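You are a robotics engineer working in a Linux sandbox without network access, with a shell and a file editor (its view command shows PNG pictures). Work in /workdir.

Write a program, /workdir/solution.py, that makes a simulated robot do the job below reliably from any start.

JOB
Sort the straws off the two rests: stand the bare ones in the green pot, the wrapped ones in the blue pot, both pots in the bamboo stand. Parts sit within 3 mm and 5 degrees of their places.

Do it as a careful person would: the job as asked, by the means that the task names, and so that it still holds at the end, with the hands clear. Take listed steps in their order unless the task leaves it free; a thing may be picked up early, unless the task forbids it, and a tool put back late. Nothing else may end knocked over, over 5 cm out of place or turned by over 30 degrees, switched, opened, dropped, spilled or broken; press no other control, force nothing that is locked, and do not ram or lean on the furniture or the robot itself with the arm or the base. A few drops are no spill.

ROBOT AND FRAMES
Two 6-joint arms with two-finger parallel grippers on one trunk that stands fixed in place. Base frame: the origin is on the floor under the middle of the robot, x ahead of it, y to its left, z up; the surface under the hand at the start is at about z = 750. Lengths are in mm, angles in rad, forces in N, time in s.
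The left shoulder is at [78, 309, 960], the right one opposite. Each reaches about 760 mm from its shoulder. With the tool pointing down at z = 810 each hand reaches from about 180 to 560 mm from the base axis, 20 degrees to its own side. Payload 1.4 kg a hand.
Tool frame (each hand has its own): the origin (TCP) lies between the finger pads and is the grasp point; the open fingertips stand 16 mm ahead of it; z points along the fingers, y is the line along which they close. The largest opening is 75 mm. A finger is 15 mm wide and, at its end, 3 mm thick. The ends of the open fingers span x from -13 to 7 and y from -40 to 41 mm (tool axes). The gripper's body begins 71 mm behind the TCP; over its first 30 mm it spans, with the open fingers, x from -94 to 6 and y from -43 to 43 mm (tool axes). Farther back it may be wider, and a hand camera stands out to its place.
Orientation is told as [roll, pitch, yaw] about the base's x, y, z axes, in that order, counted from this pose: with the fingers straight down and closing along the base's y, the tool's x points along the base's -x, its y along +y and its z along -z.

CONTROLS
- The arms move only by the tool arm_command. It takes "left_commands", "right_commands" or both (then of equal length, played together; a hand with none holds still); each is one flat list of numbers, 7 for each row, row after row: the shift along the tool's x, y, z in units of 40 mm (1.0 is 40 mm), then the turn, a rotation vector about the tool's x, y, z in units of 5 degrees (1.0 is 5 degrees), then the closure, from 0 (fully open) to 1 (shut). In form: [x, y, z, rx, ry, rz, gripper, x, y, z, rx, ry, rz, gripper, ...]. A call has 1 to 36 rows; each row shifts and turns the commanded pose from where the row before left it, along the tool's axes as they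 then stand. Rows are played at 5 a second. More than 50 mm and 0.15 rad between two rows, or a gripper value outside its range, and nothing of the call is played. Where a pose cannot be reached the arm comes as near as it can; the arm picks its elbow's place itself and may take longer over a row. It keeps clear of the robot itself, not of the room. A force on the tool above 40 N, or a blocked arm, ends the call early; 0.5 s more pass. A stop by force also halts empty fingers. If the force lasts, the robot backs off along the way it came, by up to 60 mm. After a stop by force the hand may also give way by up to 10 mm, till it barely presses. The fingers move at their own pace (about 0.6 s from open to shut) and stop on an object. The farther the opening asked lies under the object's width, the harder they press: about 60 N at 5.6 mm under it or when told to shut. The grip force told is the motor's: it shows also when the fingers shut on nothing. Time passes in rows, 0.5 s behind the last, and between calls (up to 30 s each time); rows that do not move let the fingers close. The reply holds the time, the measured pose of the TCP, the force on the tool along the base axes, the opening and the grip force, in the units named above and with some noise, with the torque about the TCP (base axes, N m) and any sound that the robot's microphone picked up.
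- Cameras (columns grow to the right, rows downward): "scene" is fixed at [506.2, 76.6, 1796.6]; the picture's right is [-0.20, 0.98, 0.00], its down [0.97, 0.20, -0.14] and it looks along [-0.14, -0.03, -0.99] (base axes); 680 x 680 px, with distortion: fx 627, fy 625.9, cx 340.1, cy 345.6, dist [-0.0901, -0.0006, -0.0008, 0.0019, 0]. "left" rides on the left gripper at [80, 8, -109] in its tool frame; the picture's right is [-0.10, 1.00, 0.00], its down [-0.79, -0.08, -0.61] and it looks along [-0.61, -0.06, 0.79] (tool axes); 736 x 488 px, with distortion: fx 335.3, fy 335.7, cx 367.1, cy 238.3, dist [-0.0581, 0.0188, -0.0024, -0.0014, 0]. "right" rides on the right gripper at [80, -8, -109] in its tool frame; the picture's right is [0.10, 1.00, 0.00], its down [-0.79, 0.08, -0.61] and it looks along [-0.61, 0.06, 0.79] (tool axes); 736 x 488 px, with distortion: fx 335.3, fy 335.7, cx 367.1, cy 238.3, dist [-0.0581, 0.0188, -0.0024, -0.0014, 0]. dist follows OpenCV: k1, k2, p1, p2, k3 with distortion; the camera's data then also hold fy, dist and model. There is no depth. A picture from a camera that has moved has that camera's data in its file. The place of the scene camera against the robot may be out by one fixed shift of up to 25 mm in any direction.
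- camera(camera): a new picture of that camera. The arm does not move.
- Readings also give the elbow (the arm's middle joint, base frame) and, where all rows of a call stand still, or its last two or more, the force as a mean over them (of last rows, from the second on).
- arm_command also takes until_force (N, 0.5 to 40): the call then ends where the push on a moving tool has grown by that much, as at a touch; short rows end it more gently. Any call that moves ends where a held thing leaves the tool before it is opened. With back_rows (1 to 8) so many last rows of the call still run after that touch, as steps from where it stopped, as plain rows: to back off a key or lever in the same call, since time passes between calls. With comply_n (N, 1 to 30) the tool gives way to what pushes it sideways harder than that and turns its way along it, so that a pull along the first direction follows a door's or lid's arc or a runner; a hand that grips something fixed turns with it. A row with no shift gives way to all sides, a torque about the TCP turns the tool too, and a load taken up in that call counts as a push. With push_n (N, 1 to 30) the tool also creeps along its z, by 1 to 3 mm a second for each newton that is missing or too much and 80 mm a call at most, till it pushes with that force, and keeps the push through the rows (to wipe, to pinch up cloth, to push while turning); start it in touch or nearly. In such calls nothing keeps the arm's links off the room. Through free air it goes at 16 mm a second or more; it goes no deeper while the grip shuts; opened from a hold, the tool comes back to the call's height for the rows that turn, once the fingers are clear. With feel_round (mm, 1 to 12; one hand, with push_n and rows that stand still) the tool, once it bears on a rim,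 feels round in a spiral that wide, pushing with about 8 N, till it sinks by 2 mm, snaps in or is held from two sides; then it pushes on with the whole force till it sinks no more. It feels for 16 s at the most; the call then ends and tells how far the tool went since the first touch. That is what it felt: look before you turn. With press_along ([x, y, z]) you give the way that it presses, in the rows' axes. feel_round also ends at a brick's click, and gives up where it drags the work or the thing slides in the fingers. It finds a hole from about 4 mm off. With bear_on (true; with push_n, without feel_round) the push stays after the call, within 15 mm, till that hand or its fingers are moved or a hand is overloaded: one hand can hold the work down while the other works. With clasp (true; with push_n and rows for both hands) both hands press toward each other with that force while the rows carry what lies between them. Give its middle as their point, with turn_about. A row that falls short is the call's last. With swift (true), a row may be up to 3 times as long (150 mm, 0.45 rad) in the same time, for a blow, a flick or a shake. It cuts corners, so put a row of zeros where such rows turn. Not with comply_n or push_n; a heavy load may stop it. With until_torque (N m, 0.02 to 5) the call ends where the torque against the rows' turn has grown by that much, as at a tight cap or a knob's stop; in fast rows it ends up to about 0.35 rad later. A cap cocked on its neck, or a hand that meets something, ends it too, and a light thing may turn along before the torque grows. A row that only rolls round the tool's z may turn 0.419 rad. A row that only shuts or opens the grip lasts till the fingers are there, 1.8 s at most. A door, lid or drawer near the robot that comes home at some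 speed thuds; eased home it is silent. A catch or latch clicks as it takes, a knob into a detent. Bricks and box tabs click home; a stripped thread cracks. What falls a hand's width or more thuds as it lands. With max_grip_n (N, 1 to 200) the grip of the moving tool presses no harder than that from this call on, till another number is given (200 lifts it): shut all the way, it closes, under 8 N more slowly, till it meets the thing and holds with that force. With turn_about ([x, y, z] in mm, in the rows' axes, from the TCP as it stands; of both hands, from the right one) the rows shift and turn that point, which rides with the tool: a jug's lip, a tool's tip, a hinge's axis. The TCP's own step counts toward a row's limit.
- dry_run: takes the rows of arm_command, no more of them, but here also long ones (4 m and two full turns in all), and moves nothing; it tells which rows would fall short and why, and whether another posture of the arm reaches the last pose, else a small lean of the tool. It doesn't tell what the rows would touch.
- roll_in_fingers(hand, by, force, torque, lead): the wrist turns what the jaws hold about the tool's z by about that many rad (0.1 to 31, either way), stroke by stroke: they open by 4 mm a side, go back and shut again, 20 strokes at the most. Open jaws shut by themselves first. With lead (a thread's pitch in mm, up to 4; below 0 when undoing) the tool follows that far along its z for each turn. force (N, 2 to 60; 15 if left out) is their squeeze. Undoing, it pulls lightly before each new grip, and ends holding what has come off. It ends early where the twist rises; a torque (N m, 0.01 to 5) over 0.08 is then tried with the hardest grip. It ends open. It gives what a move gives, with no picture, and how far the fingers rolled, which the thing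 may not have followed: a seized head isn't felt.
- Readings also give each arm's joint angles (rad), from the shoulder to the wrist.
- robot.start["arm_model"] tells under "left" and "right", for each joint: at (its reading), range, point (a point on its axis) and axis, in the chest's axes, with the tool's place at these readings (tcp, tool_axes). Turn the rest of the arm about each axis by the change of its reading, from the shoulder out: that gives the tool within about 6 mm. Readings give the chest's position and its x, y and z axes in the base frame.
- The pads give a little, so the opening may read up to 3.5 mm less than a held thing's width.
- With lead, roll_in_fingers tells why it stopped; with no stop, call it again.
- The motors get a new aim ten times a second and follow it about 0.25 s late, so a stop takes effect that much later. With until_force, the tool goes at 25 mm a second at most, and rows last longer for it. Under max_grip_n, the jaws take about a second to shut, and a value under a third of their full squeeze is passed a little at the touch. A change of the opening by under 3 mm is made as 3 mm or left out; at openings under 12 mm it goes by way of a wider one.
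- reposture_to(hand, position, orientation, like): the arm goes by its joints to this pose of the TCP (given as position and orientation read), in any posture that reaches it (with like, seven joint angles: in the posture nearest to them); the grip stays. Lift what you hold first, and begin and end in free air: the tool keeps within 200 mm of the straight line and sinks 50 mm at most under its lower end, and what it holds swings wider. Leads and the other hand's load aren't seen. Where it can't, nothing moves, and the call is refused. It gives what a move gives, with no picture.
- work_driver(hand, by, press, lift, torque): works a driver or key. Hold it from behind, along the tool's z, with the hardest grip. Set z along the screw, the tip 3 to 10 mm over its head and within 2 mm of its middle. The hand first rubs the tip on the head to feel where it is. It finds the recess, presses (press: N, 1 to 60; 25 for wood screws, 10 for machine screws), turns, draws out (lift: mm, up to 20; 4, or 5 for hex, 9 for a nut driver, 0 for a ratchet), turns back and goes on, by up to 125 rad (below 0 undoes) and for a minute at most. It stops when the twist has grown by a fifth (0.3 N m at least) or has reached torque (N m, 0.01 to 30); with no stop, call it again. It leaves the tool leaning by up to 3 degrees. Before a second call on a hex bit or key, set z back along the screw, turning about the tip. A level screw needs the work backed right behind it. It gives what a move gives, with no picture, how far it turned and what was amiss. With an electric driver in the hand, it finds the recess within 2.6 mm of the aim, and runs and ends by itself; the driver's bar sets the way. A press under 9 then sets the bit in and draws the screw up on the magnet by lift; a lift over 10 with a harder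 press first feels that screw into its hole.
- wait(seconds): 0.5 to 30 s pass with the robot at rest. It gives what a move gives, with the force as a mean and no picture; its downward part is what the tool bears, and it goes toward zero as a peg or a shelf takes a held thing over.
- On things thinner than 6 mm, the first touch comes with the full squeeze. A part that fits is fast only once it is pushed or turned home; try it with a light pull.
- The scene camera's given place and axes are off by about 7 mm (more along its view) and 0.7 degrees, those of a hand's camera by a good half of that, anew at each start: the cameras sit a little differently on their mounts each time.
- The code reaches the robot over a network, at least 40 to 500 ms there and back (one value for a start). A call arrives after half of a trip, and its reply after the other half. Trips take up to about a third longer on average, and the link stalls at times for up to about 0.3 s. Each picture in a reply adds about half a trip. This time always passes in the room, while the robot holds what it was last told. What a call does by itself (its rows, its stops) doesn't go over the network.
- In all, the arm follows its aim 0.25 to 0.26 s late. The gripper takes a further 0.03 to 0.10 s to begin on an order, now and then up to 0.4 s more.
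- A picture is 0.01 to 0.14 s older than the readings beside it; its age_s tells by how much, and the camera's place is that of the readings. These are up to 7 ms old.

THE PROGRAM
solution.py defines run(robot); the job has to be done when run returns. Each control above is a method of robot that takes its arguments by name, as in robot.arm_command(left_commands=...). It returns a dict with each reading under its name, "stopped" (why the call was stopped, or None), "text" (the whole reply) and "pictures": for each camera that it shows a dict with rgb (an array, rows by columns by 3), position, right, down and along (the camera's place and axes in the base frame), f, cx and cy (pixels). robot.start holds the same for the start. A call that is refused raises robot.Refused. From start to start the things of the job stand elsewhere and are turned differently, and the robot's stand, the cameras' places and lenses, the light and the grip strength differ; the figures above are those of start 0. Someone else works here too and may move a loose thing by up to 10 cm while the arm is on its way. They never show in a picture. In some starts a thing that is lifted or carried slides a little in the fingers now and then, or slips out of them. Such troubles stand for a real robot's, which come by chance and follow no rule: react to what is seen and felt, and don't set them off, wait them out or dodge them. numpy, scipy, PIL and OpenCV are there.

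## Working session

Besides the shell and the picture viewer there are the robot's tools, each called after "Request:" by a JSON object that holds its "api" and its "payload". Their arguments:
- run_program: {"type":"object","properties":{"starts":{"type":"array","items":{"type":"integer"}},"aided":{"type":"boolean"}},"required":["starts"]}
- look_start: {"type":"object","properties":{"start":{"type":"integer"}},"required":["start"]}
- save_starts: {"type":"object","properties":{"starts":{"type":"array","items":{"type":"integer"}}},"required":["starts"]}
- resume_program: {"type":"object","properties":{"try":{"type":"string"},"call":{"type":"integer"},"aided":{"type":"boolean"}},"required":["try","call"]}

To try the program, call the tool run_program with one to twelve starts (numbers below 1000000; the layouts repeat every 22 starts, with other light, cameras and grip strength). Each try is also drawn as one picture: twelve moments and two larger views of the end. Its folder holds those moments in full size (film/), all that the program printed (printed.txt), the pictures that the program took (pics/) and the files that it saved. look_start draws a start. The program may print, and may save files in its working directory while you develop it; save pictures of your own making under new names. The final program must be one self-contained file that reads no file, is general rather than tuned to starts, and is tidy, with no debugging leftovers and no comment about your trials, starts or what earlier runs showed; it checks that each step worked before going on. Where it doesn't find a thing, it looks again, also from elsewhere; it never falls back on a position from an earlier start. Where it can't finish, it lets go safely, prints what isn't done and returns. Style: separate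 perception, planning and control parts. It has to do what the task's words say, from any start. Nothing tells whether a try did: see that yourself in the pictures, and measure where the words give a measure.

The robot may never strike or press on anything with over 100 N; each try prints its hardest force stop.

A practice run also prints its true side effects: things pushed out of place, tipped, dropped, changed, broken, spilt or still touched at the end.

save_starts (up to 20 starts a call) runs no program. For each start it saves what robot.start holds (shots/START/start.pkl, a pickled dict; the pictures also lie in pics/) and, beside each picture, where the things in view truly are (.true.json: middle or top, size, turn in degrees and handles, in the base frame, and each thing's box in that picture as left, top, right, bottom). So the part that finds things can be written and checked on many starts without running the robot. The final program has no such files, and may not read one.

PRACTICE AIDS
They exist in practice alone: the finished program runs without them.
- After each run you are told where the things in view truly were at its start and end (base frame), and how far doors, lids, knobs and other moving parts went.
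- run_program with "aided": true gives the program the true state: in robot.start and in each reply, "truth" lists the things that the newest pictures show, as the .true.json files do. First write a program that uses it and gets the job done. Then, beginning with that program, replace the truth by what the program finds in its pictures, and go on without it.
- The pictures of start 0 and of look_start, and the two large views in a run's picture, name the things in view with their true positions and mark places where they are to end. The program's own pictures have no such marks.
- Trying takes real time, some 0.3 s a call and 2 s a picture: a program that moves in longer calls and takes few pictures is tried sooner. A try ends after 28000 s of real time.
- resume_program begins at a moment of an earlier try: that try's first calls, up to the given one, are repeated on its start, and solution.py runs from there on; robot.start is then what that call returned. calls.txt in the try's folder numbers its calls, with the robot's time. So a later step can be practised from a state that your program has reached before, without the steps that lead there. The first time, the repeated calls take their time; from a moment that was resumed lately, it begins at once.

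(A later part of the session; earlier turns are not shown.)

```bash
cd /workdir/dev; cat src/3_*.py
```

```text
# ============================================================================
# Perception: pictures, the estimate of the world, and finding things
# ============================================================================


def spread(turns, shifts):
    """Standard deviations of a pose, from degrees and millimetres."""
    return np.r_[np.broadcast_to(turns, 3) * DEG, np.broadcast_to(shifts, 3)]


def picture_pose(picture):
    return from_axes([picture["right"], picture["down"], picture["along"]], picture["position"])


def read_pose(reply, hand):
    pose = shift(*reply[hand + "_position"])
    pose[:3, :3] = Rotation.from_euler("xyz", reply[hand + "_orientation"]).as_matrix()
    return pose @ TOOL_DOWN


class View:
    """A picture together with the camera that took it."""

    def __init__(self, picture, camera):
        self.lens, self.camera = picture, camera
        self.rgb = cv2.GaussianBlur(np.asarray(picture["rgb"], np.float32), (0, 0), 0.7)
        red, green, blue = np.moveaxis(self.rgb, -1, 0)
        self.channels = {GREY: (red + green + blue) / 3, WHITE: blue, EITHER: blue,
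                         GREEN: 2 * (green - np.maximum(red, blue)), BLUE: 1.5 * blue - 2 * red}

    def project(self, points):
        """Pixels of points in the world; far outside the picture for those that it cannot show."""
        local = apply(inverse(self.camera.pose), points)
        x, y = np.moveaxis(local[..., :2] / np.maximum(local[..., 2:], 1), -1, 0)
        k1, k2, p1, p2, _ = self.lens["dist"]
        square = x * x + y * y
        gain = 1 + k1 * square + k2 * square ** 2
        pixels = np.stack([self.lens["f"] * (x * gain + 2 * p1 * x * y + p2 * (square + 2 * x * x)) + self.lens["cx"],
                           self.lens["fy"] * (y * gain + 2 * p2 * x * y + p1 * (square + 2 * y * y)) + self.lens["cy"]], -1)
        return np.where(((local[..., 2] > 20) & (square < 2.2))[..., None], pixels, -1e3)

    def inside(self, pixels, border=4):
        return ((pixels > border) & (pixels < np.array(self.rgb.shape[1::-1]) - border - 1)).all(-1)

    def sample(self, channel, pixels):
        return map_coordinates(self.channels[channel], [pixels[..., 1], pixels[..., 0]], order=1, mode="nearest")

    def burnt_out(self, pixels, normals):
        """Where both sides of an edge are too bright for it to show."""
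        return np.minimum(*[self.sample(WHITE, pixels + way * normals) for way in (2, -2)]) > 240

    def shows(self, points, hidden):
        """Which points fall in the picture, on pixels that are not hidden."""
        pixels = self.project(points)
        columns, rows = np.moveaxis(np.clip(pixels, 0, np.array(hidden.shape[::-1]) - 1).round().astype(int), -1, 0)
        return self.inside(pixels) & ~hidden[rows, columns]

    def steps(self, pixels, normals, channels, reach):
        """The rise in brightness across each edge, at offsets up to the reach along its normal."""
        offsets = np.arange(-reach - 1, reach + 1.01, 0.5)
        tangents = normals[:, ::-1] * [1, -1]
        spots = (pixels[:, None, None] + offsets[:, None, None] * normals[:, None, None]
                 + np.array([-1.5, 0, 1.5])[:, None] * tangents[:, None, None])
        profiles = np.zeros(spots.shape[:2])
        for channel in np.unique(channels):
            profiles[channels == channel] = self.sample(int(channel), spots[channels == channel]).mean(-1)
        rises = profiles[:, 4:] - profiles[:, :-4]
        return offsets[2:-2], np.where(channels[:, None] == EITHER, abs(rises), rises)


class Outline:
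    """The edges that some bodies should show in a view, and how they shift with the unknowns."""

    def __init__(self, world, view, bodies):
        eye = view.camera.place
        rows, owners = [], []
        for index, body in enumerate(bodies):
            pose = body.pose
            local = body.edges(apply(inverse(pose), eye))
            rows.append(np.hstack([apply(pose, local[:, :3]), local[:, 3:6] @ pose[:3, :3].T,
                                   local[:, 6:9] @ pose[:3, :3].T, local[:, 9:], local[:, 2:3]]))
            owners += [index] * len(local)
        rows, owners = np.vstack(rows), np.array(owners, int)
        shown = world.visible(view, rows[:, :3], [bodies[index] for index in owners])
        rows, self.owners = rows[shown], owners[shown]
        points, self.channels = rows[:, :3], rows[:, 9]
        self.pixels = view.project(points)
        flow = np.stack([view.project(points + 0.1 * axis) - self.pixels for axis in np.eye(3)], -1) / 0.1
        self.normals = unit(np.einsum("nij,nj->ni", flow, rows[:, 3:6])[:, ::-1] * [1, -1])
        self.normals *= np.sign(np.einsum("ni,nij,nj->n", self.normals, flow, rows[:, 6:9]))[:, None]
        gradient = np.einsum("ni,nij->nj", self.normals, flow)
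        self.jacobian = np.zeros((len(points), len(world.covariance)))
        for body, slot in world.slots().items():
            carried = np.array([body in other.lineage() for other in bodies], float)[self.owners]
            sign = carried - (body in view.camera.lineage())
            if sign.any():
                twists = np.hstack([np.cross(points - body.place, gradient), gradient])
                self.jacobian[:, slot] = sign[:, None] * twists @ body.motion()
        # Each body may look thicker or thinner than its model, more so toward one end.
        swell = np.eye(len(bodies))[self.owners] * [body.slack for body in bodies] * np.linalg.norm(gradient, axis=1)[:, None]
        self.swell = np.hstack([swell, swell * rows[:, 10:] / 80])


class World:
    """A Kalman filter over the poses of all things and cameras and the errors of both arms."""

    EDGE_NOISE, EDGE_STEP, INLIER = 0.8, 7.0, 1.3

    def __init__(self, start):
        self.bodies, self.covariance = [], np.zeros((0, 0))
        self.random = np.random.default_rng(0)
        self.cracked = False  # whether something was heard to crack
        self.hands = {name: self.add(Hand(name), ERROR_SPREAD) for name in HANDS}
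        self.note(start)
        scene = Body("scene", picture_pose(start["pictures"]["scene"]))
        self.cameras = {"scene": self.add(scene, spread(0.7, 14))}
        for name, hand in self.hands.items():
            mount = inverse(read_pose(start, name)) @ picture_pose(start["pictures"][name])
            self.cameras[name] = self.add(Body(name + " camera", mount, hand), spread(0.3, 3.5))

    def note(self, reply):
        self.cracked |= "heard: crack" in reply["text"]
        for name, hand in self.hands.items():
            hand.joints = np.delete(np.array(reply[name + "_joint angles"], float), 2)
            hand.opening = float(np.clip(reply[name + "_grip_width"], 0, FULL_OPENING))
            hand.grip = reply[name + "_finger_force"]

    def all(self, kind):
        return [body for body in self.bodies if isinstance(body, kind)]

    def things(self):
        return self.all((Stand, Rest, Pot, Straw))

    def other(self, hand):
        return next(other for other in self.hands.values() if other is not hand)

    def held(self, hand):
        return next((thing for thing in self.things() if thing.parent is hand), None)

    def in_notch(self, rest, notch):
        return next((straw for straw in self.all(Straw) if straw.parent is rest and abs(straw.state[0, 3] - notch) < 10), None)

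    def slots(self):
        ends = np.cumsum([body.size for body in self.bodies])
        return {body: slice(end - body.size, end) for body, end in zip(self.bodies, ends)}

    def add(self, body, deviation):
        self.bodies.append(body)
        self.covariance = np.pad(self.covariance, (0, body.size))
        self.loosen(body, deviation)
        return body

    def remove(self, body):
        slot = self.slots()[body]
        self.covariance = np.delete(np.delete(self.covariance, slot, 0), slot, 1)
        self.bodies.remove(body)

    def loosen(self, body, deviation):
        """Add to the doubt about a body. A held thing turns about the grasp point."""
        slot, root = self.slots()[body], np.diag(deviation)
        if isinstance(body.parent, Hand) and body in self.things():
            root[3:] += np.cross(root[:3].T, body.state[:3, 3]).T
        self.covariance[slot, slot] += root @ root.T + 1e-9 * np.eye(body.size)

    def put(self, body, pose, deviation, parent=None, source=None):
        """Give a body a new pose. It shares the errors of the source: the camera or hand that told the pose."""
        if body in self.bodies:
            self.remove(body)
        body.parent, body.state = parent, pose if parent is None else inverse(parent.pose) @ pose
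        self.add(body, deviation)
        slots, sharing = self.slots(), np.eye(len(self.covariance))
        for link in source.lineage() if source else []:
            motion = link.motion()
            motion[3:] += np.cross(motion[:3].T, body.place - link.place).T
            sharing[slots[body], slots[link]] = motion * (deviation > 0)[:, None]
        self.covariance = sharing @ self.covariance @ sharing.T
        return body

    def snapshot(self):
        return {body: (body.state, body.parent) for body in self.bodies}, self.covariance.copy()

    def restore(self, snapshot):
        self.bodies, self.covariance = list(snapshot[0]), snapshot[1].copy()
        for body, (state, parent) in snapshot[0].items():
            body.state, body.parent = state, parent

    def visible(self, view, points, owners=None):
        """Which points lie in the picture with nothing known in front of them."""
        shown = view.inside(view.project(points))
        eye = view.camera.place
        owners = [None] * len(points) if owners is None else owners
        solids = [(body, body.pose, part) for body in self.things() for part in body.parts]
        for hand in self.hands.values():
            own = view.camera.parent is hand
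            pose = hand.pose
            solids += [(hand, pose, part) for part in (hand.parts[:-2] if own else hand.parts)]
            solids += [] if own else [(hand, *link) for link in hand.links(hand.joints)]
        for body, pose, part in solids:
            subject = shown & np.array([owner is not body and not isinstance(owner, Fingers) for owner in owners], bool)
            margin = 0.7 if not isinstance(body, Hand) else 1.5 if view.camera.parent is body else 6.0
            back = inverse(pose)
            shown[subject] = ~part.blocks(apply(back, points[subject]), apply(back, eye), margin)
        return shown

    def observe(self, view, bodies=None):
        """Fit the estimate to a view. For each body in it, tell the share of its edges that was found."""
        bodies = self.things() if bodies is None else bodies
        if view.camera.parent is not None:
            self._renew_remainder(view.camera.parent)
        before = self.snapshot()
        shares = self._fit(view, bodies)
        missed = [body for body, share in shares.items() if share < FOUND]
        if missed:
            self.restore(before)
            others = [body for body in shares if body not in missed]
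            if others:
                self._fit(view, others)
        return shares

    def probe(self, view, bodies):
        """Tell the shares that a view shows, and leave the estimate as it is."""
        before = self.snapshot()
        shares = self.observe(view, bodies)
        self.restore(before)
        return shares

    def _renew_remainder(self, hand):
        index = np.arange(len(self.covariance))[self.slots()[hand]][REMAINDER]
        self.covariance[index, :] = self.covariance[:, index] = 0
        self.covariance[index, index] = ERROR_SPREAD[REMAINDER] ** 2
        hand.state = np.r_[hand.state[:REMAINDER.start], NO_ERROR[REMAINDER]]

    def _fit(self, view, bodies):
        root = np.linalg.cholesky(self.covariance)
        slots, states = self.slots(), {body: body.state for body in self.bodies}

        def outline_at(guess):
            step = root @ guess
            for body, slot in slots.items():
                body.state = body.moved(states[body], step[slot])
            return Outline(self, view, bodies)

        guess = np.zeros(len(root))
        outline = outline_at(guess)
        if len(outline.pixels) < 8:
            return {}
        for scale in (1.0, 0.3):
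            if len(outline.pixels) >= 8:
                guess = guess + scale * self._search(view, outline, outline.jacobian @ root * scale)
                outline = outline_at(guess)
        swelling = np.zeros(2 * len(bodies))
        doubt = np.diag(np.r_[np.full(len(root), 0.01), swelling + 0.3])
        for width in (6.0, 4.0, 3.0, 2.5):
            slopes = np.hstack([outline.jacobian @ root, outline.swell])
            widths = np.minimum(np.hypot(width, 2 * np.sqrt(((slopes @ doubt) * slopes).sum(1))), 10)
            offsets, found = self._nearest_edges(view, outline, widths)
            step = np.zeros(len(doubt))
            for _ in range(5):
                weights = found / (1 + ((offsets - slopes @ step) * 4 / widths) ** 2) / self.EDGE_NOISE ** 2
                doubt = np.linalg.inv(slopes.T @ (slopes * weights[:, None]) + np.eye(len(doubt)))
                step = doubt @ (slopes.T @ (weights * offsets) - np.r_[guess, swelling])
            guess, swelling = guess + step[:len(root)], swelling + step[len(root):]
            outline = outline_at(guess)
            outline.pixels += outline.normals * (outline.swell @ swelling)[:, None]
        covariance = root @ doubt[:len(root), :len(root)] @ root.T
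        self.covariance = (covariance + covariance.T) / 2
        offsets, found = self._nearest_edges(view, outline, np.full(len(outline.pixels), 3.0))
        found &= abs(offsets) < self.INLIER
        owners = np.where(found | ~view.burnt_out(outline.pixels, outline.normals), outline.owners, -1)
        return {body: found[owners == index].mean() for index, body in enumerate(bodies) if (owners == index).sum() >= 10}

    def _search(self, view, outline, slopes):
        """Seek, by ever narrower random draws, the step that lays the most edges on the picture's."""
        reach = int(min(3 * np.linalg.norm(slopes, axis=1).max(), 70))
        if reach < 4:
            return np.zeros(slopes.shape[1])
        offsets, steps = view.steps(outline.pixels, outline.normals, outline.channels, reach + 6)
        steps = np.clip(steps, 0, 30)
        ways = np.linalg.svd(slopes, full_matrices=False)[2][:10]
        slopes, rows = slopes @ ways.T, np.arange(len(steps))
        mean, scatter = np.zeros(len(ways)), np.eye(len(ways))
        for blur in (9, 7, 5, 3, 2)[0 if reach > 15 else 2:]:
            support = gaussian_filter1d(maximum_filter1d(steps, 2 * blur + 1, axis=1), blur, axis=1)
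            draws = self.random.multivariate_normal(mean, scatter, 2500 if reach > 15 else 600)
            columns = np.clip(((draws @ slopes.T - offsets[0]) * 2).round().astype(int), 0, len(offsets) - 1)
            scores = support[rows, columns].mean(1) - 0.02 * (draws ** 2).sum(1)
< truncated lines 287-336 >
...ns["cx"], view.lens["cy"]]
            exact = view.project(apply(pose, part.corners))
            pixels = np.where(exact > -1e3, exact, pixels)
            cv2.fillConvexPoly(mask, cv2.convexHull(pixels.round().astype(np.int32)), 1)
    return cv2.dilate(mask, np.ones((5, 5), np.uint8)) > 0


def clutter(world):
    """The things that hide the table, or that could be taken for a stray straw."""
    return world.all((Pot, Straw)) + [Sheaf(pot) for pot in world.all(Pot) if pot.straws]


def ground_height(world, point):
    """The height of what a pot would stand on at that point."""
    for stand in world.all(Stand):
        if np.linalg.norm((stand.holes() - point)[:, :2], axis=1).min() < 14:
            return TABLE + stand.HOLE_FLOOR
        if stand.distance(np.array([[*point[:2], TABLE + 10]]))[0] < 0:
            return TABLE + stand.HEIGHT
    return TABLE


def candidates(world, view, kind, area, count):
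    """Poses on the table at which the view from above is most like that kind of thing."""
    rim = 60 if kind is Pot else 150
    area = [(low - rim, high + rim) for low, high in area]
    values, clear, points = top_view(view, cover(world, view), kind.PATTERN_HEIGHT, area, WHITE if kind is Pot else GREY)
    if not clear.any():
        return []
    values[~clear] = np.median(values[clear])
    values += world.random.normal(0, 3, values.shape).astype(np.float32)
    half = int(rim / TOP_STEP)
    xs, ys = np.mgrid[-half:half + 1, -half:half + 1] * TOP_STEP
    scores = []
    for angle in kind.PATTERN_TURNS:
        pattern, counts = kind.pattern(xs * np.cos(angle) + ys * np.sin(angle), ys * np.cos(angle) - xs * np.sin(angle))
        scores.append(cv2.matchTemplate(values, pattern.astype(np.float32), cv2.TM_CCOEFF_NORMED,
                                        mask=counts.astype(np.float32)))
    scores, points = np.nan_to_num(scores), points[half:-half, half:-half]
    poses = []
    while len(poses) < count and scores.max() > 0.4:
        angle, row, column = np.unravel_index(scores.argmax(), scores.shape)
        poses.append(shift(*points[row, column, :2], TABLE) @ turn("z", kind.PATTERN_TURNS[angle]))
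        scores[:, np.linalg.norm(points - points[row, column], axis=-1) < 45] = 0
    return poses


def try_pose(world, view, body, pose):
    """The share of its edges that a standing body shows near a rough pose, and the estimate that goes with it."""
    height = ground_height(world, pose[:3, 3]) if isinstance(body, Pot) else TABLE
    if body in world.bodies and pose[:3, 0] @ body.pose[:3, 0] < 0:
        pose = pose @ turn("z", np.pi)
    before, best = world.snapshot(), (0, None)
    for offset in (0, *body.NEAR_MISSES):
        world.put(body, shift(z=height - TABLE) @ pose @ shift(offset), ON_TABLE if height == TABLE else ON_STAND,
                  source=view.camera)
        share = world.observe(view, [body]).get(body, 0)
        if share > best[0]:
            best = share, world.snapshot()
        world.restore(before)
        if not 0.3 < best[0] < 0.97:
            break
    return best


def locate(world, view, body, area=WORK_AREA):
    """Find a stand, a rest or a pot anywhere in the area, and enter it in the world."""
    rivals = [other.place for other in world.all(type(body)) if other is not body]
    best = FOUND + 0.1, None
    last = [shift(z=TABLE - body.place[2]) @ body.pose] if body in world.bodies else []
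    for pose in candidates(world, view, type(body), area, 3 + len(rivals)) + last:
        if all(np.linalg.norm(pose[:2, 3] - place[:2]) > 60 for place in rivals):
            trial = try_pose(world, view, body, pose)
            afar = last and np.linalg.norm(pose[:3, 3] - last[0][:3, 3]) > 150  # that needs stronger evidence
            if trial[0] > best[0] + (0.15 if best[1] else 0) + (0.2 if afar else 0):
                best = trial
    if best[1]:
        world.restore(best[1])
    return best[1] is not None


def notch_contents(world, view, rest):
    """For each notch of a rest seen from above: "bare", "wrapped", "empty", or None where that is not plain."""
    contents, hidden = [], cover(world, view, [thing for thing in clutter(world) if thing.parent is not rest])

    def stripe(notch, ys):
        """How much brighter a stretch of the notch's line is than the ground beside it, and how bright that ground is."""
        points = apply(rest.pose, [box([notch + offset], ys, [rest.STRAW_HEIGHT]) for offset in (0, -11, 11)])
        middle, *beside = view.sample(WHITE, view.project(points))[:, view.shows(points[0], hidden)]
        ground = np.maximum(*beside)
        return (np.median(middle - ground), np.median(ground) + 1) if len(middle) >= 5 else (np.nan, np.nan)

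    for notch in rest.NOTCHES:
        rise, plate = stripe(notch, np.linspace(-45, 45, 13))
        overhangs = [stripe(notch, way * np.linspace(89, 105, 7))[0] / plate for way in (1, -1)]
        if rise / plate < -0.22:
            contents.append("bare")
        elif rise / plate > 0.1 or plate > GLARE and np.fmax(*overhangs) > 0.4:
            contents.append("wrapped")
        else:
            plain = abs(rise / plate) < 0.07 and (plate <= GLARE or np.max(overhangs) < 0.2)
            contents.append("empty" if plain else None)
    return contents


def wall_colour(world, view, pot):
    """GREEN or BLUE if the pot's wall clearly shows that colour in the view."""
    facing = bearing(apply(inverse(pot.pose), view.camera.place))
    points = apply(pot.pose, np.vstack([ring(pot.radius(z), z, facing + np.linspace(-0.6, 0.6, 5))
                                        for z in range(30, 125, 12)]))
    points = points[world.visible(view, points, [pot] * len(points))]
    if len(points) < 12:
        return None
    columns, rows = view.project(points).round().astype(int).T
    red, green, blue = np.median(view.rgb[rows, columns], axis=0) + 1
    if green > 1.2 * red and green > 1.1 * blue:
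        return GREEN
    return BLUE if blue > 1.45 * red and blue > 1.15 * green else None


def fit_lengthwise(world, view, straw, reach):
    """Slide a straw's estimate along its axis to where the view shows its ends."""
    along = np.arange(-straw.half - reach, straw.half + reach + 1)
    line = straw.place + along[:, None] * straw.axis
    across = (straw.radius + 3) * unit(np.cross(straw.axis, view.camera.place - straw.place))
    middle, *beside = straw.sign * view.sample(straw.channel, view.project(np.array([line, line + across, line - across])))
    shown = world.visible(view, line, [straw] * len(line))
    core = shown & (abs(along) < straw.half - reach)
    if core.sum() < 20:
        return
    # Where the ground is as dark or as bright as the straw, the view tells nothing.
    ground = np.max(beside, axis=0)
    expected = np.median(middle[core]) - ground
    weights = np.clip(expected / straw.contrast - 1, 0, 1) * shown
    evidence = weights * np.clip(4 * (middle - ground) / np.maximum(expected, 1) - 1, -1, 1)
    offsets = np.arange(-reach, reach + 1)
    scores = np.convolve(evidence, np.ones(int(2 * straw.half) + 1), "valid") - 0.25 * abs(offsets)
    straw.state = straw.state @ shift(z=offsets[scores.argmax()])


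def fit_held(world, own, other, thing, slip):
    """Fit a held thing to the views of its own and the other hand. Tell the shares found.

    It is sought as it was, then as if it had slid a little, then swung ever farther about the grasp.
    """
    before, axis, best = world.snapshot(), thing.axis, (-np.inf, None, None)
    wide = 1.5 * slip + spread(0.7, 1.5)
    trials = [(0, slip / 4, (own, other)), (0, slip, (own, other)), (0, slip, (other, own)), (0, wide, (own, other))]
    for swing, doubt, views in trials + [(swing, wide, (other, own)) for swing in (2, -2, 4, -4, -6)]:
        world.restore(before)
        thing.state = turn("y", swing * slip[1]) @ thing.state
        world.loosen(thing, doubt)
        shares = {view: world.observe(view) for view in views}
        turned = np.arccos(min(thing.axis @ axis, 1))
        score = (shares[own].get(thing, FOUND) + 2 * shares[other].get(thing, FOUND)) / 3 - 0.5 * turned
        if score > best[0] + 0.08:
            best = score, {**shares[own], **shares[other]}, world.snapshot()
        if best[0] > (0.85 if doubt is not wide else WELL_FOUND):
            break
    world.restore(best[2])
    return best[1]


def came_along(world, view, pot, held):
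    """Whether a hand's view shows a pot that it has let go still between its fingers, rather than in its place."""
    hand, before = view.camera.parent, world.snapshot()
    standing = world.probe(view, [pot]).get(pot, 0)
    world.put(pot, hand.pose @ held, IN_FINGERS + SLIP_OF_POT, hand)
    hanging = world.observe(view, [pot]).get(pot, 0)
    world.restore(before)
    return hanging > max(standing, WELL_FOUND)


def ridges(values, weights, angle, straw):
    """How much a line like that straw stands out at that angle, for each spot of a top view."""
    along, half = np.array([np.sin(angle), np.cos(angle)]), int(straw.half / RIDGE_STEP)
    beside = [cv2.warpAffine(values, np.c_[np.eye(2), way * 7 / RIDGE_STEP * along[::-1] * [1, -1]],
                             values.shape[::-1], borderMode=cv2.BORDER_REPLICATE) for way in (1, -1)]
    if straw.wrapped:
        contrast = (values - np.maximum(*beside) - 15) / 2
    else:  # a shadow on a bright ground is not dark enough
        contrast = np.minimum(*beside) - values - 0.5 * np.maximum(values - 60, 0)
    kernel = np.zeros((2 * half + 1, 2 * half + 1), np.float32)
    cv2.line(kernel, *[tuple((half + way * half * along).round().astype(int).tolist()) for way in (1, -1)], 1)
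    return cv2.filter2D((np.clip(contrast, -4, 16) * weights).astype(np.float32), -1, kernel / kernel.sum())


class Baseline:
    """The scene camera's picture of the table without stray straws, as far as it has been seen."""

    def __init__(self, view, hidden):
        self.view, self.hidden = view, hidden

    def extend(self, view, hidden):
        rgb = np.where(hidden[..., None], self.view.lens["rgb"], view.lens["rgb"])
        self.view, self.hidden = View(dict(view.lens, rgb=rgb), view.camera), self.hidden & hidden

    def follow(self, scene, before, after):
        """Allow for a thing that has moved, given the pixels that it covered before and after."""
        before, after = (cv2.dilate(mask.astype(np.uint8), np.ones((13, 13))) > 0 for mask in (before, after))
        self.hidden = self.hidden | before
        self.extend(scene, ~after)

    def strays(self, world, scene, wrapped, unseen):
        """The likeliest straws of one kind that the scene shows and the baseline does not, with a score each.

        Spots that the baseline has not seen count with the weight given as unseen.
        """
        model = Straw(wrapped, None)
        flat = functools.partial(top_view, height=5.0, area=WORK_AREA, channel=model.channel, step=RIDGE_STEP)
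        values, clear, points = flat(scene, cover(world, scene, clutter(world)))
        before, seen, _ = flat(self.view, self.hidden)
        weights = np.where(seen, 1.0, unseen)
        for rest in world.all(Rest):
            local, eye = (apply(inverse(rest.pose), spots) for spots in (points, scene.camera.place))
            plate = (abs(local[..., :2]) < (rest.HALF_X - 10, rest.RIB_OFFSET - 10)).all(-1)
            border = (abs(local[..., :2]) < (rest.HALF_X + 4, rest.HALF_Y + 4)).all(-1) & ~plate
            weights[plate], seen[plate] = 1, False
            weights[border & (wrapped | ~seen)] = 0
            clear &= ~np.any([rib.blocks(local, eye, 3) for rib in rest.parts[1:]], axis=0)
        for straw in world.all(Straw):
            clear &= ~straw.beside(points)
        angles = np.arange(0, 180, 2.5) * DEG
        scores = np.array([ridges(values, clear * weights, angle, model)
                           - cv2.dilate(ridges(before, clear * weights * seen, angle, model), np.ones((3, 3))).clip(0)
                           for angle in angles])
        for _ in range(3):
            angle, row, column = np.unravel_index(scores.argmax(), scores.shape)
            straw = Straw(wrapped, shift(*points[row, column]) @ turn("z", angles[angle]) @ turn("y", np.pi / 2))
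            score, scores[:, straw.beside(points, 2.0)] = scores.max(), 0
            yield score, straw
            scores[:, straw.beside(points)] = 0  # the caller may have measured it better


def bed(world, view, straw):
    """Enter a stray straw that the view showed, resting on whatever is under its line."""
    along, heading = np.arange(-straw.half, straw.half + 1, 3), bearing(straw.axis)
    line = straw.place * [1, 1, 0] + along[:, None] * ring(1.0, 0.0, [heading]) + TABLE * UP
    heights, ground = np.arange(1.0, Stand.HEIGHT), np.zeros(len(along))
    for thing in world.all((Stand, Rest, Straw)):
        if thing is not straw:
            inside = thing.distance(line[:, None] + heights[:, None] * UP) < 0.5
            ground = np.maximum(ground, (inside * heights).max(1))
    slopes = np.linspace(-0.4, 0.4, 161)
    levels = (ground - slopes[:, None] * along).max(1) + 0.1 * abs(slopes)
    pose = (shift(*straw.place[:2], TABLE + levels.min() + straw.radius) @ turn("z", heading)
            @ turn("y", np.pi / 2 - np.arctan(slopes[levels.argmin()])))
    world.put(straw, pose, PROPPED if ground.any() else FLAT, source=view.camera)


def runs_along(world, straw):
    """Whether a supposed straw is rather a rib or another straw."""
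    line = np.linspace(*straw.ends(), 40)
    solids = [(rest.pose, rib) for rest in world.all(Rest) for rib in rest.parts[1:]]
    solids += [(other.pose, other.parts[0]) for other in world.all(Straw) if other is not straw]
    return any(np.mean(part.distance(apply(inverse(pose), line - 4 * UP)) < 1.5) > 0.5 for pose, part in solids)


def name_pots(world, view, shares):
    """Give the pots that the view shows their colour."""
    for pot in world.all(Pot):
        colour = wall_colour(world, view, pot)
        if pot.colour is None and colour not in [other.colour for other in world.all(Pot)]:
            pot.colour, pot.name = colour, "green pot" if colour == GREEN else "blue pot"


def pinched(held):
    """The pose in the tool that a straw or a pot takes when the fingers close on it."""
    axis = unit(held[:3, 2] * [1, 0, 1])
    return from_axes([np.cross([0, 1, 0], axis), [0, 1, 0], axis], held[:3, 3] * [1, 0, 1])


def enters(straw, pot):
    """Whether the straw's lower end is inside the pot."""
    foot = min(apply(inverse(pot.pose), straw.ends()), key=lambda end: end[2])
    return foot[2] < pot.HEIGHT and np.hypot(foot[0], foot[1]) < pot.radius(foot[2]) + 6


def sits(pot, hole, tolerance):
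    """Whether the pot stands upright in the hole, its middle that near the hole's axis."""
    offset = apply(pot.pose, pot.HEIGHT / 2 * UP) - hole - pot.HEIGHT / 2 * UP
    return np.hypot(offset[0], offset[1]) < tolerance and abs(offset[2]) < 3 and pot.axis[2] > np.cos(3 * DEG)
```

```bash
cd /workdir/dev; sed -n 283,340p src/3_*.py; cat src/5_*.py
```

```text
            support = gaussian_filter1d(maximum_filter1d(steps, 2 * blur + 1, axis=1), blur, axis=1)
            draws = self.random.multivariate_normal(mean, scatter, 2500 if reach > 15 else 600)
            columns = np.clip(((draws @ slopes.T - offsets[0]) * 2).round().astype(int), 0, len(offsets) - 1)
            scores = support[rows, columns].mean(1) - 0.02 * (draws ** 2).sum(1)
            best = draws[np.argsort(-scores)[:40]]
            mean, scatter = best[:10].mean(0), 1.5 * np.cov(best.T)
        return mean @ ways

    def _nearest_edges(self, view, outline, widths):
        offsets, steps = view.steps(outline.pixels, outline.normals, outline.channels, 12)
        peaks = (steps[:, 1:-1] >= steps[:, :-2]) & (steps[:, 1:-1] >= steps[:, 2:])
        nearness = np.exp(-0.5 * (offsets[1:-1] / widths[:, None]) ** 2)
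        best = (steps[:, 1:-1] * peaks * nearness).argmax(1) + 1
        before, peak, after = (steps[np.arange(len(steps)), best + k] for k in (-1, 0, 1))
        offset = offsets[best] + 0.5 * np.clip(0.5 * (before - after) / np.minimum(before - 2 * peak + after, -1e-6), -1, 1)
        return offset, (peak > self.EDGE_STEP) & (abs(offset) < 1.5 * widths)


FOUND, WELL_FOUND = 0.45, 0.6  # shares of its edges that show a thing to be where it was expected
ON_TABLE = spread((0, 0, 3), (6, 6, 0))
ON_STAND = spread((2, 2, 0), (6, 6, 1))
SET_DOWN = spread((1.5, 1.5, 0), 2)
IN_NOTCH = spread((0.1, 0, 0.4), (0.7, 6, 0.2))
FLAT, PROPPED = spread((0, 0, 2), (4, 4, 0)), spread((1.5, 1.5, 2), (5, 5, 2.5))
IN_FINGERS = spread((0.5, 1.5, 0.5), (1.5, 0.4, 1.5))
SLIP_OF_STRAW = spread((0, 6, 0), (0, 0, 1))
SLIP_OF_POT = spread((0.7, 2.5, 0.3), (3, 0.3, 2))
NUDGE_OF_POT = spread(0, (1, 1, 0))
NUDGE_OF_REST = spread((0, 0, 0.15), (0.4, 0.4, 0))
STRAY_HINT, STRAY_PLAIN = 1.8, 3.5  # scores worth a closer look, if a straw is missing and if none is
GLARE = 210  # on a brighter ground, white paper hardly stands out
WORK_AREA = ((200.0, 900.0), (-700.0, 700.0))
TOP_STEP, RIDGE_STEP = 2.5, 2.0  # mm to a pixel in views laid flat


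def top_view(view, hidden, height, area, channel=GREY, step=TOP_STEP):
    """The view laid flat on a level plane: values, where they are not hidden, and the plane's points."""
    xs, ys = np.meshgrid(np.arange(*area[0], step), np.arange(*area[1], step), indexing="ij")
    points = np.stack([xs, ys, np.full(xs.shape, TABLE + height)], -1)
    return view.sample(channel, view.project(points)).astype(np.float32), view.shows(points, hidden), points


def cover(world, view, things=()):
    """The pixels that the arms and the given things cover."""
    solids = [(thing.pose, part) for thing in things for part in thing.parts]
    for hand in world.hands.values():
        own = view.camera.parent is hand
        solids += [(hand.pose, part) for part in (hand.parts[:-3] if own else hand.parts)]
        solids += [] if own else hand.links(hand.joints)
    mask, back = np.zeros(view.rgb.shape[:2], np.uint8), inverse(view.camera.pose)
    for pose, part in solids:
        corners = apply(back @ pose, part.corners)
        if corners[:, 2].min() > 5:
            pixels = corners[:, :2] / corners[:, 2:] * view.lens["f"] + [view.lens["cx"], view.lens["cy"]]
            exact = view.project(apply(pose, part.corners))
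            pixels = np.where(exact > -1e3, exact, pixels)
            cv2.fillConvexPoly(mask, cv2.convexHull(pixels.round().astype(np.int32)), 1)
    return cv2.dilate(mask, np.ones((5, 5), np.uint8)) > 0
# ============================================================================
# Control: moving the arms and working the grippers
# ============================================================================

LEAST_GRIP = 0.7  # empty fingers read less than this force


class Trouble(Exception):
    """A step did not work out."""


class Slip(Trouble):
    """The robot stopped a move, as it took a held thing to have left the fingers."""


class Arm:
    """Turns true poses into rows of arm_command, and closes the loop on the readings."""

    def __init__(self, robot, world, name):
        self.robot, self.world, self.name = robot, world, name
        self.hand, self.camera = world.hands[name], world.cameras[name]
        self.command = read_pose(robot.start, name)
        self.opening = FULL_OPENING  # as commanded

    def play(self, poses, **options):
        """Send commanded poses, one to a row; raise Trouble if the robot stops early."""
        for first in range(0, len(poses), 36):
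            rows = []
            for pose in poses[first:first + 36]:
                twist = to_twist(inverse(self.command) @ pose)
                rows += [*(twist[3:] / 40), *(twist[:3] / (5 * DEG)), 1 - self.opening / FULL_OPENING]
                self.command = pose
            try:
                reply = self.robot.arm_command(**{self.name + "_commands": [float(x) for x in rows]}, **options)
                fault = reply["stopped"] or "leant on" in reply["text"] and "it touched something"
            except self.robot.Refused as refusal:
                reply, fault = self.robot.wait(seconds=0.5), refusal
            self.world.note(reply)
            measured = read_pose(reply, self.name)
            lag = to_twist(inverse(measured) @ self.command)
            if fault or np.linalg.norm(lag[3:]) > 10 or np.linalg.norm(lag[:3]) > 3 * DEG:
                self.command = measured
            if fault:
                raise (Slip if "left the tool" in str(fault) else Trouble)(f"the {self.name} arm stopped: {fault}")

    def _commanded(self, joints):
        return arm_frames(self.hand.side, joints)[3]

    @staticmethod
    def _shares(first, second, pace):
        """Shares of a stretch, easing in and out, with about the pace in mm to a row."""
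        twist = to_twist(inverse(first) @ second)
        count = int(np.ceil(max(np.linalg.norm(twist[3:]), 330 * np.linalg.norm(twist[:3])) / pace)) + 1
        even = np.arange(1, count + 1) / count
        return (even + even * even * (3 - 2 * even)) / 2

    def travel(self, postures, pace=28.0):
        """Go through the postures, straight in joint space."""
        poses, start = [], ideal_joints(self.hand.side, self.command)
        start = self.hand.joints if start is None else start
        for goal in postures:
            shares = self._shares(self._commanded(start), self._commanded(goal), pace)
            while True:
                stretch = [self._commanded(start + share * (goal - start)) for share in shares]
                steps = np.array([to_twist(inverse(a) @ b) for a, b in zip([self._commanded(start)] + stretch, stretch)])
                if np.linalg.norm(steps[:, 3:], axis=1).max() < 44 and np.linalg.norm(steps[:, :3], axis=1).max() < 0.135:
                    break
                shares = np.interp(np.linspace(0, len(shares), len(shares) + 4)[1:], np.arange(len(shares) + 1), np.r_[0, shares])
            poses += stretch + stretch[-1:]
            start = goal
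        self.play(poses)

    def glide(self, *goals, pace=16.0, **options):
        """Move the tool in straight lines through true poses, keeping the present lead of the command."""
        lead = inverse(self._commanded(self.hand.joints)) @ self.command
        poses, start = [], self.command
        for goal in goals:
            joints = solve_joints(self.hand.side, goal, self.hand.state, margin=0.0)
            if joints is None:
                raise Trouble(f"the {self.name} arm cannot reach its goal")
            end = self._commanded(joints) @ lead
            poses += [between(start, end, share) for share in self._shares(start, end, pace)] + [end]
            start = end
        self.play(poses, **options)

    def miss(self, goal):
        """How far the tool truly is from a pose: shift along the tool's axes and turn."""
        twist = to_twist(inverse(self.hand.pose) @ goal)
        return twist[3:], np.linalg.norm(twist[:3])

    def settle(self, goal, tolerance):
        """Correct the tool's pose until it is within the tolerance; never push on against something."""
        for attempt in range(4):
            offset, angle = self.miss(goal)
            if (abs(offset) < tolerance).all() and angle < 1.5 * DEG:
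                break
            if attempt > 1 and np.linalg.norm(offset) > 8:
                raise Trouble(f"the {self.name} arm is held back")
            self.glide(goal)

    def open(self, opening):
        self.opening = opening
        self.play([self.command] * 3)

    def shut(self, opening, force):
        self.opening = opening
        self.play([self.command] * 5, max_grip_n=force)

    def squeeze(self, opening):
        """Close on a soft thing in one go, to a set opening; a set force would be passed at the touch, and crush it.

        As the thing gives, the robot may take it for lost, so the grip has to be judged afterwards.
        """
        self.opening, pose = opening, self.command
        for _ in range(2):
            with contextlib.suppress(Slip):
                self.play([pose] * 4, max_grip_n=200)

    def spans(self, thing):
        """Whether the fingers stand about as far apart as that thing is wide."""
        low, high = (5.0, 10.0) if isinstance(thing, Straw) else (55.0, 72.0)
        return low < self.hand.opening < high

    def holds(self, thing):
        """Whether the fingers press on the thing. A weak grip is given time to build up, and is read again."""
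        if self.spans(thing) and self.hand.grip < LEAST_GRIP:
            self.play([self.command] * 3)
        return self.spans(thing) and self.hand.grip >= LEAST_GRIP
```

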